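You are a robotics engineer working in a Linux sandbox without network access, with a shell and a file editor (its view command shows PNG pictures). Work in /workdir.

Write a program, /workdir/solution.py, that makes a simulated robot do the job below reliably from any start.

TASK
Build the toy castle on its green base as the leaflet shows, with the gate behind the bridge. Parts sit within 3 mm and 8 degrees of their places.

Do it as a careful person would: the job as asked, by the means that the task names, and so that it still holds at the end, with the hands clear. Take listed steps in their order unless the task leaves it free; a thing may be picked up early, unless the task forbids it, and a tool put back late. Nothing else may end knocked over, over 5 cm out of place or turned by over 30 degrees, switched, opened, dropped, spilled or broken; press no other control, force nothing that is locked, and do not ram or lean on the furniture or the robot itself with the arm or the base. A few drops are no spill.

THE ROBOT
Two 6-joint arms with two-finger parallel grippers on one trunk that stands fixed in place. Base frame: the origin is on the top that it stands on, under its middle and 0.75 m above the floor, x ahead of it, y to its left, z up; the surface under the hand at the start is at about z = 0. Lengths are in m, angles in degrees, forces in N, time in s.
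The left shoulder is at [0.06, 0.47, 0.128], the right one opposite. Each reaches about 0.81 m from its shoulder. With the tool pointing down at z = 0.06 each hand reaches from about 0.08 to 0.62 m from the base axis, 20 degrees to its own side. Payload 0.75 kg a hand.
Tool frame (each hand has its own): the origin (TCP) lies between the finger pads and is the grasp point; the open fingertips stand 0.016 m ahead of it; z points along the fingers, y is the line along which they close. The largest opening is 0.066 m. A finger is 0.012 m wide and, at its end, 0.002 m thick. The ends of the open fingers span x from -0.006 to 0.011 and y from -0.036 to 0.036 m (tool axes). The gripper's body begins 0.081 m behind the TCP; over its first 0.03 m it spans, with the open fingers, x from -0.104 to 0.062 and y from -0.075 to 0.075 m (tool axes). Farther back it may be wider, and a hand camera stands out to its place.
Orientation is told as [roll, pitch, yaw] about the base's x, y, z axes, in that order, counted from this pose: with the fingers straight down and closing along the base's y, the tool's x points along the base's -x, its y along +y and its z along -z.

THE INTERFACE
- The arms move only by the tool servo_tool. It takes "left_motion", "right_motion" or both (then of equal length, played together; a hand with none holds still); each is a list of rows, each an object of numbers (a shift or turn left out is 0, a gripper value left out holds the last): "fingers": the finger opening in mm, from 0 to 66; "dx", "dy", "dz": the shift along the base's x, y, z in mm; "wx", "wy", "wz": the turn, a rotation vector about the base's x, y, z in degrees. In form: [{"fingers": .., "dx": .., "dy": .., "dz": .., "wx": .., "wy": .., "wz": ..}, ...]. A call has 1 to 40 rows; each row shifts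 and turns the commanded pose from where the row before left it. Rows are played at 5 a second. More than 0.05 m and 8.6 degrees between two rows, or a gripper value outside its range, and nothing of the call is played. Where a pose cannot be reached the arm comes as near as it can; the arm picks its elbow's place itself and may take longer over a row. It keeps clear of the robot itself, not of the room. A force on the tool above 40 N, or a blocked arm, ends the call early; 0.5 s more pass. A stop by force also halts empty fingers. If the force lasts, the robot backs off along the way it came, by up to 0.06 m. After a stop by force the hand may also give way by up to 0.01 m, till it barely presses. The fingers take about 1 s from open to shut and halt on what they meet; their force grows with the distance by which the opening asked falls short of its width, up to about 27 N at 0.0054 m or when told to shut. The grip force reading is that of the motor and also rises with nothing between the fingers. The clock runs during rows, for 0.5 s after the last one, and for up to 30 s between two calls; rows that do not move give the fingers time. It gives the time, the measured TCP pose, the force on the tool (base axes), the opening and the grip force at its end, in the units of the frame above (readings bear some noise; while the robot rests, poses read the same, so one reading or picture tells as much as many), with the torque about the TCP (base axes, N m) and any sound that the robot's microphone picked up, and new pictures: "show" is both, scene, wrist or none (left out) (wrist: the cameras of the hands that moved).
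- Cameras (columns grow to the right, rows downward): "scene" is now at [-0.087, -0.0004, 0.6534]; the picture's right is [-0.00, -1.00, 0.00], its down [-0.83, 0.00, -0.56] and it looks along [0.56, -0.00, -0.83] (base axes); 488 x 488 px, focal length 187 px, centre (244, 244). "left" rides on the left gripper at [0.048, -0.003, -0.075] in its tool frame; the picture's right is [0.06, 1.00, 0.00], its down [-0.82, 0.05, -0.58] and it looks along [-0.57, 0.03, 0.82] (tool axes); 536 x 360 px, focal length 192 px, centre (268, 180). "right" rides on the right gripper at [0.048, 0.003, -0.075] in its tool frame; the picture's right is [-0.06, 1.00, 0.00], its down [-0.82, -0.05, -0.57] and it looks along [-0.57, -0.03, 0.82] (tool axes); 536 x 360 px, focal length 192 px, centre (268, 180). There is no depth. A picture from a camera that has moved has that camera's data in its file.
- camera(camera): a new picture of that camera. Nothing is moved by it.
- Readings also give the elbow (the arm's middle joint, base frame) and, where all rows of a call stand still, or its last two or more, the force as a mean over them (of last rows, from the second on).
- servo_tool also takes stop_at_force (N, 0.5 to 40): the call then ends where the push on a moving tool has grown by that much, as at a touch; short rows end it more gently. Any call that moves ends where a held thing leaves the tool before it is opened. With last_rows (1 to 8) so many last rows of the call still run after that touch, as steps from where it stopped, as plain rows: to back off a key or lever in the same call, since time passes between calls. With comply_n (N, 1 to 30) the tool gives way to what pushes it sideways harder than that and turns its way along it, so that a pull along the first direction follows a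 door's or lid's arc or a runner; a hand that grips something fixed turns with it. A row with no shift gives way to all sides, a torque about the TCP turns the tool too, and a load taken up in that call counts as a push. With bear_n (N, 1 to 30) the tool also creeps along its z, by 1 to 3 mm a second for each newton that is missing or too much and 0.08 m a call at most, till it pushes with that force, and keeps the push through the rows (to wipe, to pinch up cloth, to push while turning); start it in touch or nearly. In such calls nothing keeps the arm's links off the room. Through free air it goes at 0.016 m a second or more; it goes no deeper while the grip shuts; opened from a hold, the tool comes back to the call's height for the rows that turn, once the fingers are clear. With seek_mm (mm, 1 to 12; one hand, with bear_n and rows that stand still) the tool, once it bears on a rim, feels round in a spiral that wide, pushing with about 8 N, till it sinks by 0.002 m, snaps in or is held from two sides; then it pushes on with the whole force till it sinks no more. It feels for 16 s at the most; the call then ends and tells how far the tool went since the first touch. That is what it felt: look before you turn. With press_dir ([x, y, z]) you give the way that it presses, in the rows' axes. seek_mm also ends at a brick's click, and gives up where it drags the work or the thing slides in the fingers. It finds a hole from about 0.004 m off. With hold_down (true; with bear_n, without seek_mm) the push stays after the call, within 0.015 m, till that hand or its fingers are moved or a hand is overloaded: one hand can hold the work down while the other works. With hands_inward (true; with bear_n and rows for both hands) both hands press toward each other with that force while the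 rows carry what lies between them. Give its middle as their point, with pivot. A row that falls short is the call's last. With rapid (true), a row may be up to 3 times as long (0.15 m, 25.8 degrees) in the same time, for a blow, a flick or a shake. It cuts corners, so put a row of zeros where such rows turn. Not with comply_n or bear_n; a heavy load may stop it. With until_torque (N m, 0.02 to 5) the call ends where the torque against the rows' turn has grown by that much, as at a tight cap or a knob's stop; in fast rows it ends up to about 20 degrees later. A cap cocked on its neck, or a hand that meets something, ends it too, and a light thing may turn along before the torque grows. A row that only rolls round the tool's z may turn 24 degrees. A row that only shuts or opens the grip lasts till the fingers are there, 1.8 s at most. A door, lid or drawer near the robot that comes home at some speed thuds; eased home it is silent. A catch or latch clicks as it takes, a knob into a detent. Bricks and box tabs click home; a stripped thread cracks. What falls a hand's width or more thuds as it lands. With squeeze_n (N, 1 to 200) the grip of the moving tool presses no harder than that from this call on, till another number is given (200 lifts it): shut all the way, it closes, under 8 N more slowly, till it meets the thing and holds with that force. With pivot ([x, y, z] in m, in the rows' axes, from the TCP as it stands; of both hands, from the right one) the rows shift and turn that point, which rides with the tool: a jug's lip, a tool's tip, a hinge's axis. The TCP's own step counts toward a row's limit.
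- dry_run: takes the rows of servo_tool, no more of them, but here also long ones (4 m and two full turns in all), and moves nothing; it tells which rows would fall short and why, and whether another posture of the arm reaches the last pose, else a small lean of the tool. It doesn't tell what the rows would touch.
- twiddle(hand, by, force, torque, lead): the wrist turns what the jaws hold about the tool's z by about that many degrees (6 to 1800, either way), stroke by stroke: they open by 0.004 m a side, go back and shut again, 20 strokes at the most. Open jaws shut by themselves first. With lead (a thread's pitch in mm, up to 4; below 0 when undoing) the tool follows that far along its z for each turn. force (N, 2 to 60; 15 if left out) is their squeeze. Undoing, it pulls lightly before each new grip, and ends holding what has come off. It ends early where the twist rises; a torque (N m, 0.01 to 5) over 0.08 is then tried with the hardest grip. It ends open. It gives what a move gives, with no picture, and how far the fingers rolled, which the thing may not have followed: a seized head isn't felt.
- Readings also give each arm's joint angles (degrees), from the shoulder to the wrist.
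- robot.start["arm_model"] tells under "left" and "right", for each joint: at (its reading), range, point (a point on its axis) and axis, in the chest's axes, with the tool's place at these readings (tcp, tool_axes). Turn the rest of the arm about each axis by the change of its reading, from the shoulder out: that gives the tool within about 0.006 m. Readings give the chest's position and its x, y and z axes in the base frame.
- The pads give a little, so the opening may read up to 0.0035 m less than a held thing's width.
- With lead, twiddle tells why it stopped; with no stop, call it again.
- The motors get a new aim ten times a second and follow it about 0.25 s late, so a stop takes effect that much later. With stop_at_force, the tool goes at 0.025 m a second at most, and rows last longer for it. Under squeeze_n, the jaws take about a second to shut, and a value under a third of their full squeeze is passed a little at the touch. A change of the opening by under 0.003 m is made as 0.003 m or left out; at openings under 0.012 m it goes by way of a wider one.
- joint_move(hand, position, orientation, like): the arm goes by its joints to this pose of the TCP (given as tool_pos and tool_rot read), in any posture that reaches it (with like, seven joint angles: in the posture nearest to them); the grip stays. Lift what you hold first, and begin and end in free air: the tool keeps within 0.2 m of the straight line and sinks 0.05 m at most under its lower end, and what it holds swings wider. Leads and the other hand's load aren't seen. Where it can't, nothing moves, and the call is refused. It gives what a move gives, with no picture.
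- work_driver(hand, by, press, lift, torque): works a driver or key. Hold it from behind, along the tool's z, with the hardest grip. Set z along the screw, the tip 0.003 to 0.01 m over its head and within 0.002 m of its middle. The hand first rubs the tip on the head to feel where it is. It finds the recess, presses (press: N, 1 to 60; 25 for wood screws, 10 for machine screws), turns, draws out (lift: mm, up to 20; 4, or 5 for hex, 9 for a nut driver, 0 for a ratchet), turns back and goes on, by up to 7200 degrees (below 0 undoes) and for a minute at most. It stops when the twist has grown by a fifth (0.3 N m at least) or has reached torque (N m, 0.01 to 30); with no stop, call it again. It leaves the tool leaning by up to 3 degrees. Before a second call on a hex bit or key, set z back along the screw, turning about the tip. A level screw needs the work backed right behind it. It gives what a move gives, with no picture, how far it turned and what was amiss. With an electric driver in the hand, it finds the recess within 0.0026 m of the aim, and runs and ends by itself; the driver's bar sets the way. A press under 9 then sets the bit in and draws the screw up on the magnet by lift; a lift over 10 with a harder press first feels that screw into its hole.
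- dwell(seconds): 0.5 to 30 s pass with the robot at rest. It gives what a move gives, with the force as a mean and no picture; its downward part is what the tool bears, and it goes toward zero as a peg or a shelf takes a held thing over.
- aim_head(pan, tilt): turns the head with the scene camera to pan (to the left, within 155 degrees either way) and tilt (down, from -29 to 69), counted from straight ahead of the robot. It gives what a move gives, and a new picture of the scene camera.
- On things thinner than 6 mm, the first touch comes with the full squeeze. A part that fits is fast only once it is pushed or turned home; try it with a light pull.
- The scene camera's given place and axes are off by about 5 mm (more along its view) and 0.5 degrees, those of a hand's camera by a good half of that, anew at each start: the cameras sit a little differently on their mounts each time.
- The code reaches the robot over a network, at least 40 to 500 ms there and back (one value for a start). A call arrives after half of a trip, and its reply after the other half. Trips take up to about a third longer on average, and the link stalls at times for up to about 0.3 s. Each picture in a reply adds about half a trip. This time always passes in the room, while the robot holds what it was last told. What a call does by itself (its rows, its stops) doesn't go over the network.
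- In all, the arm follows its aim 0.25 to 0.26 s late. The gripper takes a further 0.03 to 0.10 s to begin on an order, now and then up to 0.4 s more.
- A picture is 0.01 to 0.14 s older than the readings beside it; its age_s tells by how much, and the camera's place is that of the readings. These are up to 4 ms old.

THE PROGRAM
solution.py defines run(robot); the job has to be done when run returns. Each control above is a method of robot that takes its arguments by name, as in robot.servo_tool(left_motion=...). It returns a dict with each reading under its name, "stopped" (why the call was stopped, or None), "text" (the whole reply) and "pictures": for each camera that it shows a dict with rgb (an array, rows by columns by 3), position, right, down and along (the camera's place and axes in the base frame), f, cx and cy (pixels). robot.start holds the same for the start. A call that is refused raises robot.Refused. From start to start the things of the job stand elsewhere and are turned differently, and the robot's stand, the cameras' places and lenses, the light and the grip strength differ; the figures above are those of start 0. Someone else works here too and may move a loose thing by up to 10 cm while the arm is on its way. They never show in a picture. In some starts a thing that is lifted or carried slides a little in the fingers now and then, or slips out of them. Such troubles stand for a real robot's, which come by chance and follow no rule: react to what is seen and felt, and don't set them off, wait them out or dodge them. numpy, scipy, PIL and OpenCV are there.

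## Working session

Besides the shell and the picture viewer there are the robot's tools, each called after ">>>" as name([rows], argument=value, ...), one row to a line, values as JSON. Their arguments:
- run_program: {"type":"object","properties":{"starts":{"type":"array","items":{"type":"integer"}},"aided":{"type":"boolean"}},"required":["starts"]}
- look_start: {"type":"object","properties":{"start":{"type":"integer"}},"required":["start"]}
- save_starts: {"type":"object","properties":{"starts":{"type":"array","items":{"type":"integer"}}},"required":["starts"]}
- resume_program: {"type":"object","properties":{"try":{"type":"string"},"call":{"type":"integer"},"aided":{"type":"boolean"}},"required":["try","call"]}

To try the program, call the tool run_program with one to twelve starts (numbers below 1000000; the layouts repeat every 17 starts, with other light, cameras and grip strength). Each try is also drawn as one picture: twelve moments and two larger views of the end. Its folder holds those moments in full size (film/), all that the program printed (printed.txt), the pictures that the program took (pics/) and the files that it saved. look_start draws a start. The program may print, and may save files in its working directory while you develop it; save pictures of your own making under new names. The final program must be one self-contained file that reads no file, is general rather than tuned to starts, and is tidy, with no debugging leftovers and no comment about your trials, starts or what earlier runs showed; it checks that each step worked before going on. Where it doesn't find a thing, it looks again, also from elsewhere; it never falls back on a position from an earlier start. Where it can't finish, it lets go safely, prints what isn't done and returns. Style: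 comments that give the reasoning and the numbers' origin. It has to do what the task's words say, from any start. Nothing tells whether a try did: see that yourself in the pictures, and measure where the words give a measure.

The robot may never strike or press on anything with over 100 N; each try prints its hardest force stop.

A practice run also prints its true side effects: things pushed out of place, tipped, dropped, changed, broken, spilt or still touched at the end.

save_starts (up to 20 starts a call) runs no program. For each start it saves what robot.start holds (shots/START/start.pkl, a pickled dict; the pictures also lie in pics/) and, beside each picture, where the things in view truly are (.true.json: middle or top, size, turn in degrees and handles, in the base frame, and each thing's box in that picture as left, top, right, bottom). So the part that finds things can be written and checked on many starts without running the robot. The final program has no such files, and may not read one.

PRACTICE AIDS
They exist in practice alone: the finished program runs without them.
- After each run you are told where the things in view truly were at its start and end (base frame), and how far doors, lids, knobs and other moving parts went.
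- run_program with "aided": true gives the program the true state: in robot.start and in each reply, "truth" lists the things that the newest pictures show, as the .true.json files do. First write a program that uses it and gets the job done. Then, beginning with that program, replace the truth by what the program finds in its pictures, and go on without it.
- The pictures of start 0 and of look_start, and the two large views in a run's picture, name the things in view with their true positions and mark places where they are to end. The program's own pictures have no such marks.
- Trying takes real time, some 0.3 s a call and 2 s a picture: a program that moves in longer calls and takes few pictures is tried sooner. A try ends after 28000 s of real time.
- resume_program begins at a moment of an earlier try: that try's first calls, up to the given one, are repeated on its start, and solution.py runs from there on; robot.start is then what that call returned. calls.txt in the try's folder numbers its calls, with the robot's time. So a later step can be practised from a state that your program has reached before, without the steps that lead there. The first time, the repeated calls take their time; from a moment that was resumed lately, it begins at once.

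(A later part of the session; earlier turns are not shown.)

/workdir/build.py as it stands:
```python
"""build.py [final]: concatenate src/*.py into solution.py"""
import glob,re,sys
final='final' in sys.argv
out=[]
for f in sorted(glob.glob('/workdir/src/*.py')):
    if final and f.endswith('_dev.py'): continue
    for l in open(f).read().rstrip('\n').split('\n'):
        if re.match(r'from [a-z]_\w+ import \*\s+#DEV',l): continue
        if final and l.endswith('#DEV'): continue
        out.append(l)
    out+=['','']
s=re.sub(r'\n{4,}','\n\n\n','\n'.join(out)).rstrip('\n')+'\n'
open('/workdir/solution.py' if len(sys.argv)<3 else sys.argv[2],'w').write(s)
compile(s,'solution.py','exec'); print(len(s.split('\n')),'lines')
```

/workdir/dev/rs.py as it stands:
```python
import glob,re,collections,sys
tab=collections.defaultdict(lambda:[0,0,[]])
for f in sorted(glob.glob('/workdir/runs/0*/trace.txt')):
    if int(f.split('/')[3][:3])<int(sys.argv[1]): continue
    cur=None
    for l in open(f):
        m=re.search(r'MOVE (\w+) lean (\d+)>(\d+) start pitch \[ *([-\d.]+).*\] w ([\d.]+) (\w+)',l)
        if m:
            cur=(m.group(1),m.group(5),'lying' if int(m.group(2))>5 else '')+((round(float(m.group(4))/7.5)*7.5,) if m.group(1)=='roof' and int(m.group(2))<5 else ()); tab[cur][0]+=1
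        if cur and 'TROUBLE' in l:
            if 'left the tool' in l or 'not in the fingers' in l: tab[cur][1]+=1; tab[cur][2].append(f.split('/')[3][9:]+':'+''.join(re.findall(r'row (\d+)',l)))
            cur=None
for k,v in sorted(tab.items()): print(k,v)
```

>>> run_program(starts=[115,134,135,137,145,113], aided=true)

```text
start 115: the program ran to its end; ended at 1319 s after 674 calls; force stops 0; side effects: none; picture: runs/043_start115/film.png
truly, at the start (base frame, m): castle base middle [0.363, 0.015, 0.013], turned -89.0 degrees; grey tower middle [0.177, 0.192, 0.035], turned -85.0 degrees; cream turret middle [0.283, 0.212, 0.035], turned -95.0 degrees; brown roof middle [0.35, -0.204, 0.05], turned -77.0 degrees; grey tower middle [0.144, 0.306, 0.035], turned -5.0 degrees; cream turret middle [0.301, 0.334, 0.035], turned -92.0 degrees; brown roof middle [0.333, -0.328, 0.05], turned -74.0 degrees; grey tower middle [0.207, 0.436, 0.035], turned 143.0 degrees; cream turret middle [0.432, 0.444, 0.035], turned -100.0 degrees; brown roof middle [0.305, -0.458, 0.05], turned -64.0 degrees; beige gate middle [0.169, -0.144, 0.029], turned -117.0 degrees; grey battlement middle [0.119, -0.296, 0.029], turned -73.0 degrees; grey battlement middle [0.176, -0.345, 0.029], turned -89.0 degrees; white keep middle [0.479, 0.222, 0.07], turned -117.0 degrees; red flag middle [0.375, 0.274, 0.035], turned -98.0 degrees; brown bridge middle [0.472, -0.208, 0.009], turned -101.0 degrees
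truly, at the end (base frame, m): castle base middle [0.363, 0.015, 0.013], turned -89.0 degrees; grey tower middle [0.321, 0.084, 0.047], turned -90.0 degrees; cream turret middle [0.319, 0.086, 0.109], turned -30.0 degrees; brown roof middle [0.32, 0.086, 0.169], turned -179.0 degrees; grey tower middle [0.444, 0.016, 0.047], turned 151.0 degrees; cream turret middle [0.323, -0.06, 0.109], turned 32.0 degrees; brown roof middle [0.323, -0.059, 0.169], turned -59.0 degrees; grey tower middle [0.324, -0.057, 0.047], turned 32.0 degrees; cream turret middle [0.449, 0.016, 0.109], turned -148.0 degrees; brown roof middle [0.449, 0.016, 0.169], turned -117.0 degrees; beige gate middle [0.32, 0.013, 0.041], turned -88.0 degrees; grey battlement middle [0.385, -0.021, 0.041], turned -149.0 degrees; grey battlement middle [0.384, 0.051, 0.041], turned -28.0 degrees; white keep middle [0.363, 0.014, 0.082], turned -149.0 degrees; red flag middle [0.363, 0.005, 0.175], turned -88.0 degrees; brown bridge middle [0.283, 0.013, 0.021], turned -89.0 degrees
Trouble: stopped in row 15 (right hand): the held thing left the tool; the commanded pose is now the measured one.
The castle is built.

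start 134: the program ran to its end; ended at 934 s after 661 calls; force stops 0; side effects: none; picture: runs/043_start134/film.png
truly, at the start (base frame, m): castle base middle [0.33, 0.015, 0.013], turned -90.0 degrees; grey tower middle [0.238, 0.214, 0.035], turned -88.0 degrees; cream turret middle [0.354, 0.221, 0.035], turned -95.0 degrees; brown roof middle [0.321, -0.203, 0.05], turned -46.0 degrees; grey tower middle [0.16, 0.318, 0.035], turned 28.0 degrees; cream turret middle [0.296, 0.313, 0.035], turned -52.0 degrees; brown roof middle [0.335, -0.329, 0.05], turned -81.0 degrees; grey tower middle [0.231, 0.456, 0.035], turned 152.0 degrees; cream turret middle [0.401, 0.397, 0.035], turned -121.0 degrees; brown roof middle [0.335, -0.458, 0.05], turned -76.0 degrees; beige gate middle [0.166, -0.1, 0.029], turned -85.0 degrees; grey battlement middle [0.171, -0.24, 0.029], turned -113.0 degrees; grey battlement middle [0.24, -0.437, 0.029], turned -55.0 degrees; white keep middle [0.447, 0.207, 0.07], turned -95.0 degrees; red flag middle [0.408, 0.289, 0.035], turned -96.0 degrees; brown bridge middle [0.423, -0.179, 0.009], turned -95.0 degrees
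truly, at the end (base frame, m): castle base middle [0.331, 0.015, 0.013], turned -91.0 degrees; grey tower middle [0.29, 0.085, 0.047], turned -91.0 degrees; cream turret middle [0.289, 0.088, 0.109], turned 150.0 degrees; brown roof middle [0.414, 0.013, 0.169], turned 59.0 degrees; grey tower middle [0.412, 0.014, 0.047], turned 151.0 degrees; cream turret middle [0.288, -0.059, 0.109], turned -91.0 degrees; brown roof middle [0.289, 0.088, 0.169], turned 60.0 degrees; grey tower middle [0.29, -0.056, 0.047], turned 29.0 degrees; cream turret middle [0.415, 0.013, 0.109], turned -149.0 degrees; brown roof middle [0.288, -0.059, 0.169], turned -1.0 degrees; beige gate middle [0.288, 0.015, 0.041], turned -90.0 degrees; grey battlement middle [0.352, -0.023, 0.041], turned -150.0 degrees; grey battlement middle [0.351, 0.051, 0.041], turned -31.0 degrees; white keep middle [0.33, 0.015, 0.082], turned -91.0 degrees; red flag middle [0.33, 0.006, 0.175], turned -90.0 degrees; brown bridge middle [0.25, 0.016, 0.021], turned 89.0 degrees
Trouble: stopped in row 8 (right hand): the held thing left the tool; the commanded pose is now the measured one.
The castle is built.

start 135: the program ran to its end; ended at 952 s after 640 calls; force stops 0; side effects: none; picture: runs/043_start135/film.png
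truly, at the start (base frame, m): castle base middle [0.326, 0.009, 0.013], turned -93.0 degrees; grey tower middle [0.22, 0.213, 0.035], turned -94.0 degrees; cream turret middle [0.336, 0.219, 0.035], turned -83.0 degrees; brown roof middle [0.328, -0.205, 0.05], turned -72.0 degrees; grey tower middle [0.169, 0.315, 0.035], turned 29.0 degrees; cream turret middle [0.329, 0.333, 0.035], turned -111.0 degrees; brown roof middle [0.3, -0.325, 0.05], turned -68.0 degrees; grey tower middle [0.246, 0.431, 0.035], turned 147.0 degrees; cream turret middle [0.475, 0.358, 0.035], turned -100.0 degrees; brown roof middle [0.393, -0.45, 0.05], turned -80.0 degrees; beige gate middle [0.166, -0.096, 0.029], turned -100.0 degrees; grey battlement middle [0.158, -0.272, 0.029], turned -56.0 degrees; grey battlement middle [0.203, -0.461, 0.029], turned -58.0 degrees; white keep middle [0.508, 0.148, 0.07], turned -97.0 degrees; red flag middle [0.43, 0.202, 0.035], turned -104.0 degrees; brown bridge middle [0.464, -0.197, 0.009], turned -105.0 degrees
truly, at the end (base frame, m): castle base middle [0.326, 0.008, 0.013], turned -92.0 degrees; grey tower middle [0.288, 0.08, 0.047], turned -92.0 degrees; cream turret middle [0.287, 0.084, 0.109], turned 88.0 degrees; brown roof middle [0.287, 0.084, 0.169], turned -122.0 degrees; grey tower middle [0.408, 0.005, 0.047], turned 148.0 degrees; cream turret middle [0.281, -0.063, 0.109], turned 27.0 degrees; brown roof middle [0.41, 0.004, 0.169], turned 178.0 degrees; grey tower middle [0.283, -0.06, 0.047], turned 27.0 degrees; cream turret middle [0.411, 0.004, 0.109], turned -92.0 degrees; brown roof middle [0.281, -0.063, 0.169], turned -123.0 degrees; beige gate middle [0.285, 0.01, 0.041], turned -92.0 degrees; grey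 battlement middle [0.347, -0.03, 0.041], turned 28.0 degrees; grey battlement middle [0.349, 0.044, 0.041], turned -33.0 degrees; white keep middle [0.327, 0.008, 0.082], turned -92.0 degrees; red flag middle [0.326, 0.0, 0.175], turned -92.0 degrees; brown bridge middle [0.246, 0.012, 0.021], turned -92.0 degrees
Trouble: the tower is not where the fingers are to shut.
Trouble: things are not where they were, near the roof.
The castle is built.

start 137: the program ran to its end; ended at 948 s after 643 calls; force stops 0; side effects: none; picture: runs/043_start137/film.png
truly, at the start (base frame, m): castle base middle [0.333, 0.0, 0.013], turned -90.0 degrees; grey tower middle [0.194, 0.204, 0.035], turned -106.0 degrees; cream turret middle [0.348, 0.205, 0.035], turned -110.0 degrees; brown roof middle [0.31, -0.217, 0.05], turned -66.0 degrees; grey tower middle [0.215, 0.3, 0.035], turned 36.0 degrees; cream turret middle [0.346, 0.325, 0.035], turned -92.0 degrees; brown roof middle [0.323, -0.332, 0.05], turned -60.0 degrees; grey tower middle [0.26, 0.408, 0.035], turned 176.0 degrees; cream turret middle [0.467, 0.43, 0.035], turned -111.0 degrees; brown roof middle [0.448, -0.309, 0.05], turned -72.0 degrees; beige gate middle [0.218, -0.185, 0.029], turned -76.0 degrees; grey battlement middle [0.157, -0.271, 0.029], turned -72.0 degrees; grey battlement middle [0.204, -0.428, 0.029], turned -74.0 degrees; white keep middle [0.433, 0.207, 0.07], turned -87.0 degrees; red flag middle [0.451, 0.271, 0.035], turned -70.0 degrees; brown bridge middle [0.409, -0.213, 0.009], turned -110.0 degrees
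truly, at the end (base frame, m): castle base middle [0.334, -0.001, 0.013], turned -90.0 degrees; grey tower middle [0.293, 0.069, 0.047], turned -90.0 degrees; cream turret middle [0.42, -0.002, 0.109], turned -90.0 degrees; brown roof middle [0.292, 0.071, 0.169], turned -120.0 degrees; grey tower middle [0.293, -0.072, 0.047], turned 30.0 degrees; cream turret middle [0.292, 0.072, 0.109], turned -30.0 degrees; brown roof middle [0.42, -0.002, 0.169], turned -120.0 degrees; grey tower middle [0.415, -0.002, 0.047], turned 150.0 degrees; cream turret middle [0.291, -0.076, 0.109], turned 150.0 degrees; brown roof middle [0.291, -0.076, 0.169], turned -120.0 degrees; beige gate middle [0.292, -0.001, 0.041], turned -90.0 degrees; grey battlement middle [0.354, -0.039, 0.041], turned -150.0 degrees; grey battlement middle [0.355, 0.035, 0.041], turned -31.0 degrees; white keep middle [0.334, -0.001, 0.082], turned -90.0 degrees; red flag middle [0.334, -0.011, 0.175], turned -90.0 degrees; brown bridge middle [0.255, 0.0, 0.021], turned 90.0 degrees
Trouble: the tower is not where the fingers are to shut.
The castle is built.

start 145: the program ran to its end; ended at 858 s after 591 calls; force stops 0; side effects: none; picture: runs/043_start145/film.png
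truly, at the start (base frame, m): castle base middle [0.319, 0.014, 0.013], turned -92.0 degrees; grey tower middle [0.255, 0.225, 0.035], turned -98.0 degrees; cream turret middle [0.339, 0.217, 0.035], turned -91.0 degrees; brown roof middle [0.331, -0.221, 0.05], turned -72.0 degrees; grey tower middle [0.125, 0.278, 0.035], turned 3.0 degrees; cream turret middle [0.351, 0.305, 0.035], turned -77.0 degrees; brown roof middle [0.323, -0.332, 0.05], turned -60.0 degrees; grey tower middle [0.234, 0.387, 0.035], turned 151.0 degrees; cream turret middle [0.472, 0.398, 0.035], turned -95.0 degrees; brown roof middle [0.298, -0.451, 0.05], turned -66.0 degrees; beige gate middle [0.185, -0.178, 0.029], turned -93.0 degrees; grey battlement middle [0.153, -0.287, 0.029], turned -58.0 degrees; grey battlement middle [0.195, -0.433, 0.029], turned -77.0 degrees; white keep middle [0.432, 0.217, 0.07], turned -88.0 degrees; red flag middle [0.519, 0.265, 0.035], turned -96.0 degrees; brown bridge middle [0.431, -0.184, 0.009], turned -96.0 degrees
truly, at the end (base frame, m): castle base middle [0.319, 0.014, 0.013], turned -92.0 degrees; grey tower middle [0.28, 0.085, 0.047], turned -92.0 degrees; cream turret middle [0.403, 0.009, 0.109], turned 87.0 degrees; brown roof middle [0.272, -0.059, 0.169], turned -122.0 degrees; grey tower middle [0.399, 0.01, 0.047], turned 147.0 degrees; cream turret middle [0.273, -0.059, 0.109], turned -152.0 degrees; brown roof middle [0.403, 0.009, 0.169], turned -123.0 degrees; grey tower middle [0.275, -0.055, 0.047], turned 28.0 degrees; cream turret middle [0.278, 0.088, 0.109], turned 148.0 degrees; brown roof middle [0.279, 0.088, 0.169], turned -123.0 degrees; beige gate middle [0.276, 0.016, 0.041], turned -92.0 degrees; grey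 battlement middle [0.338, -0.024, 0.041], turned 27.0 degrees; grey battlement middle [0.342, 0.049, 0.041], turned -32.0 degrees; white keep middle [0.319, 0.013, 0.082], turned -152.0 degrees; red flag middle [0.319, 0.004, 0.175], turned -92.0 degrees; brown bridge middle [0.238, 0.016, 0.021], turned -92.0 degrees
The castle is built.

start 113: the program ran to its end; ended at 1027 s after 592 calls; force stops 0; side effects: none; picture: runs/043_start113/film.png
truly, at the start (base frame, m): castle base middle [0.352, 0.013, 0.013], turned -90.0 degrees; grey tower middle [0.164, 0.116, 0.035], turned -65.0 degrees; cream turret middle [0.291, 0.215, 0.035], turned -61.0 degrees; brown roof middle [0.318, -0.212, 0.05], turned -55.0 degrees; grey tower middle [0.174, 0.275, 0.035], turned 50.0 degrees; cream turret middle [0.334, 0.316, 0.035], turned -103.0 degrees; brown roof middle [0.323, -0.332, 0.05], turned -60.0 degrees; grey tower middle [0.251, 0.438, 0.035], turned 147.0 degrees; cream turret middle [0.367, 0.421, 0.035], turned -79.0 degrees; brown roof middle [0.43, -0.465, 0.05], turned -32.0 degrees; beige gate middle [0.127, -0.137, 0.029], turned -56.0 degrees; grey battlement middle [0.224, -0.242, 0.029], turned -72.0 degrees; grey battlement middle [0.176, -0.357, 0.029], turned -68.0 degrees; white keep middle [0.419, 0.219, 0.07], turned -108.0 degrees; brown bridge middle [0.466, -0.183, 0.009], turned -117.0 degrees; leaflet middle [0.626, -0.022, 0.133], turned -91.0 degrees
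truly, at the end (base frame, m): castle base middle [0.353, 0.013, 0.013], turned -90.0 degrees; grey tower middle [0.312, -0.058, 0.047], turned 30.0 degrees; cream turret middle [0.31, -0.061, 0.109], turned -90.0 degrees; brown roof middle [0.438, 0.013, 0.169], turned -119.0 degrees; grey tower middle [0.434, 0.013, 0.047], turned 150.0 degrees; cream turret middle [0.31, 0.087, 0.109], turned -31.0 degrees; brown roof middle [0.31, -0.062, 0.169], turned -120.0 degrees; grey tower middle [0.312, 0.083, 0.047], turned -91.0 degrees; cream turret middle [0.438, 0.013, 0.109], turned -90.0 degrees; brown roof middle [0.31, 0.087, 0.169], turned -60.0 degrees; beige gate middle [0.31, 0.014, 0.041], turned -90.0 degrees; grey battlement middle [0.373, -0.024, 0.041], turned -150.0 degrees; grey battlement middle [0.373, 0.049, 0.041], turned -30.0 degrees; white keep middle [0.352, 0.013, 0.082], turned -90.0 degrees; red flag middle [0.353, 0.003, 0.175], turned -89.0 degrees; brown bridge middle [0.272, 0.014, 0.021], turned -90.0 degrees
Trouble: the tower is not where the fingers are to shut.
The castle is built.
```

```bash
cd /workdir && python dev/rs.py 43 | grep roof; for s in 115 134; do echo == $s; grep -n "MOVE roof\|TROUBLE" runs/043_start$s/trace.txt | cut -c1-220; done; grep -h "MOVE roof" runs/043*/trace.txt | cut -c1-200
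```

```text
('roof', '45', '', 22.5) [2, 0, []]
('roof', '45', '', 30.0) [17, 2, ['115:15', '134:8']]
('roof', '45', '', 37.5) [1, 0, []]
('roof', '53', '', 30.0) [1, 0, []]
('roof', '53', 'lying') [3, 0, []]
== 115
344: 440  847.8 MOVE roof lean 0>0 start pitch [30.01 -0.02] w 45 right direct cost 2.0 from [ 361.72 -209.32   -0.  ] to [325.54  83.26 118.72] pitch [29.98  0.08] grip cost 0
369: 471  906.6 MOVE roof lean 0>0 start pitch [29.99 -0.  ] w 45 right direct cost 2.1 from [ 344.76 -333.49    0.  ] to [455.67  13.32 118.92] pitch [29.98  0.08] grip cost 0
377: 484  937.4 TROUBLE stopped in row 15 (right hand): the held thing left the tool; the commanded pose is now the measured one 
405: 519 1021.0 MOVE roof lean 109>109 start pitch [ 11.98 -28.29] w 53 right detour cost 11.6 from [ 470.47 -225.05   33.33] to [ 437.85 -196.87   33.37] pitch [ 12.01 -28.3 ] grip cost 0
429: 550 1076.7 MOVE roof lean 109>17 start pitch [-31.31  28.3 ] w 53 right detour cost 19.7 from [ 438.2  -200.12   33.37] to [ 371.8  -220.     11.97] pitch [57.87 -0.  ] grip cost 0
463: 588 1150.3 MOVE roof lean 0>0 start pitch [30. -0.] w 45 right direct cost 2.3 from [ 313.76 -466.22   -0.  ] to [453.79  13.89 118.93] pitch [29.97  0.09] grip cost 0
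496: 627 1225.5 MOVE roof lean 0>0 start pitch [29.98 -0.01] w 45 right direct cost 0.4 from [ 374.7  -222.38   -0.02] to [329.08 -63.69 118.87] pitch [29.98  0.09] grip cost 0
== 134
390: 482  679.2 MOVE roof lean 0>0 start pitch [30.01  0.01] w 45 right direct cost 1.8 from [ 337.51 -330.26   -0.  ] to [289.79  91.2  118.68] pitch [29.91  0.03] grip cost 0
415: 512  719.9 MOVE roof lean 0>0 start pitch [29.99  0.02] w 45 right direct cost 1.5 from [ 323.5  -202.77   -0.01] to [416.12  15.93 118.76] pitch [29.91  0.03] grip cost 0
437: 540  755.3 MOVE roof lean 0>0 start pitch [29.99  0.  ] w 45 right direct cost 0.5 from [ 335.12 -461.38   -0.  ] to [288.65 -56.47 118.94] pitch [29.9   0.03] grip cost 0
447: 555  779.9 TROUBLE stopped in row 8 (right hand): the held thing left the tool; the commanded pose is now the measured one 
476: 591  837.5 MOVE roof lean 109>7 start pitch [ 48.62 -28.68] w 53 right detour cost 16.9 from [ 230.59 -237.21   36.72] to [ 230.17 -300.3     5.31] pitch [-45.   0.] grip cost 0
500: 623  878.4 MOVE roof lean 0>0 start pitch [30. -0.] w 45 right direct cost 0.4 from [ 230.35 -301.18   -0.  ] to [290.11 -59.04 118.94] pitch [29.9   0.03] grip cost 0
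 493  857.1 MOVE roof lean 0>0 start pitch [37.5   0.01] w 45 right direct cost 1.8 from [ 455.43 -470.72   -0.  ] to [335.07  84.45 118.71] pitch [37.51  0.1 ] grip cost 0
 522  907.9 MOVE roof lean 0>0 start pitch [30.04  0.01] w 45 right direct cost 2.1 from [ 346.79 -214.7    -0.04] to [463.07  12.37 118.98] pitch [30.    0.11] grip cost 0
 553  959.3 MOVE roof lean 0>0 start pitch [29.97 -0.02] w 45 right direct cost 0.4 from [ 349.99 -335.41   -0.02] to [334.8  -61.87 118.83] pitch [30.01  0.11] grip cost 0
 440  847.8 MOVE roof lean 0>0 start pitch [30.01 -0.02] w 45 right direct cost 2.0 from [ 361.72 -209.32   -0.  ] to [325.54  83.26 118.72] pitch [29.98  0.08] grip cost 0
 471  906.6 MOVE roof lean 0>0 start pitch [29.99 -0.  ] w 45 right direct cost 2.1 from [ 344.76 -333.49    0.  ] to [455.67  13.32 118.92] pitch [29.98  0.08] grip cost 0
 519 1021.0 MOVE roof lean 109>109 start pitch [ 11.98 -28.29] w 53 right detour cost 11.6 from [ 470.47 -225.05   33.33] to [ 437.85 -196.87   33.37] pitch [ 12.01 -28.3 ] grip cost 0
 550 1076.7 MOVE roof lean 109>17 start pitch [-31.31  28.3 ] w 53 right detour cost 19.7 from [ 438.2  -200.12   33.37] to [ 371.8  -220.     11.97] pitch [57.87 -0.  ] grip cost 0
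 588 1150.3 MOVE roof lean 0>0 start pitch [30. -0.] w 45 right direct cost 2.3 from [ 313.76 -466.22   -0.  ] to [453.79  13.89 118.93] pitch [29.97  0.09] grip cost 0
 627 1225.5 MOVE roof lean 0>0 start pitch [29.98 -0.01] w 45 right direct cost 0.4 from [ 374.7  -222.38   -0.02] to [329.08 -63.69 118.87] pitch [29.98  0.09] grip cost 0
 482  679.2 MOVE roof lean 0>0 start pitch [30.01  0.01] w 45 right direct cost 1.8 from [ 337.51 -330.26   -0.  ] to [289.79  91.2  118.68] pitch [29.91  0.03] grip cost 0
 512  719.9 MOVE roof lean 0>0 start pitch [29.99  0.02] w 45 right direct cost 1.5 from [ 323.5  -202.77   -0.01] to [416.12  15.93 118.76] pitch [29.91  0.03] grip cost 0
 540  755.3 MOVE roof lean 0>0 start pitch [29.99  0.  ] w 45 right direct cost 0.5 from [ 335.12 -461.38   -0.  ] to [288.65 -56.47 118.94] pitch [29.9   0.03] grip cost 0
 591  837.5 MOVE roof lean 109>7 start pitch [ 48.62 -28.68] w 53 right detour cost 16.9 from [ 230.59 -237.21   36.72] to [ 230.17 -300.3     5.31] pitch [-45.   0.] grip cost 0
 623  878.4 MOVE roof lean 0>0 start pitch [30. -0.] w 45 right direct cost 0.4 from [ 230.35 -301.18   -0.  ] to [290.11 -59.04 118.94] pitch [29.9   0.03] grip cost 0
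 498  736.6 MOVE roof lean 0>0 start pitch [29.99 -0.  ] w 45 right direct cost 1.7 from [ 330.82 -203.46   -0.01] to [288.72  86.79 118.73] pitch [29.94  0.02] grip cost 0
 528  777.5 MOVE roof lean 0>0 start pitch [29.99 -0.01] w 45 right direct cost 1.5 from [ 398.99 -450.13   -0.01] to [413.87   7.54 118.8 ] pitch [29.93  0.03] grip cost 0
 569  848.1 MOVE roof lean 0>0 start pitch [30.    0.01] w 45 right direct cost 1.8 from [ 213.65 -298.77    0.01] to [415.78   8.64 118.79] pitch [29.93  0.03] grip cost 0
 601  894.3 MOVE roof lean 0>0 start pitch [29.99 -0.01] w 53 right direct cost 0.4 from [ 399.12 -450.75   -0.01] to [284.42 -58.99 118.9 ] pitch [29.94  0.03] grip cost 0
 541  805.7 MOVE roof lean 0>0 start pitch [22.54 -0.11] w 45 right direct cost 1.7 from [ 305.7 -219.5   -0. ] to [290.26  70.91 118.72] pitch [22.43  0.04] grip cost 0
 567  842.9 MOVE roof lean 0>0 start pitch [22.5 -0. ] w 45 right direct cost 1.6 from [ 318.61 -336.46   -0.  ] to [416.86  -4.1  118.82] pitch [22.42  0.04] grip cost 0
 596  882.9 MOVE roof lean 0>0 start pitch [30.01 -0.  ] w 45 right direct cost 0.4 from [ 444.84 -314.29   -0.  ] to [289.02 -78.39 118.95] pitch [29.92  0.04] grip cost 0
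 490  713.2 MOVE roof lean 0>0 start pitch [30.01 -0.  ] w 45 right direct cost 1.7 from [ 301.26 -453.79    0.  ] to [280.85  90.86 118.71] pitch [29.97  0.07] grip cost 0
 520  757.2 MOVE roof lean 0>0 start pitch [30.    0.01] w 45 right direct cost 1.7 from [ 326.53 -333.59   -0.  ] to [405.73  13.01 118.89] pitch [29.97  0.07] grip cost 0
 550  799.9 MOVE roof lean 0>0 start pitch [29.99 -0.01] w 45 right direct cost 0.4 from [ 333.88 -220.56   -0.01] to [275.56 -56.74 118.88] pitch [29.96  0.07] grip cost 0
```

```bash
cd /workdir && python build.py final && awk 'length>120' solution.py | wc -l && python -m pyflakes solution.py 2>/dev/null; python -c "import ast;ast.parse(open('solution.py').read())" && grep -n "DEV\|open(\|truth\|pickle" solution.py; cp solution.py old/final_044.py
```

```text
2277 lines
0
1712:def in_the_open(arm, T, obstacles):
1833:        start = in_the_open(arm, arm.T, obstacles)
1836:        arm.follow(route(arm, in_the_open(arm, goal, obstacles), obstacles))
1936:    def reopen(self, part):
1958:            self.reopen(part)
2179:        self.reopen(part)
```

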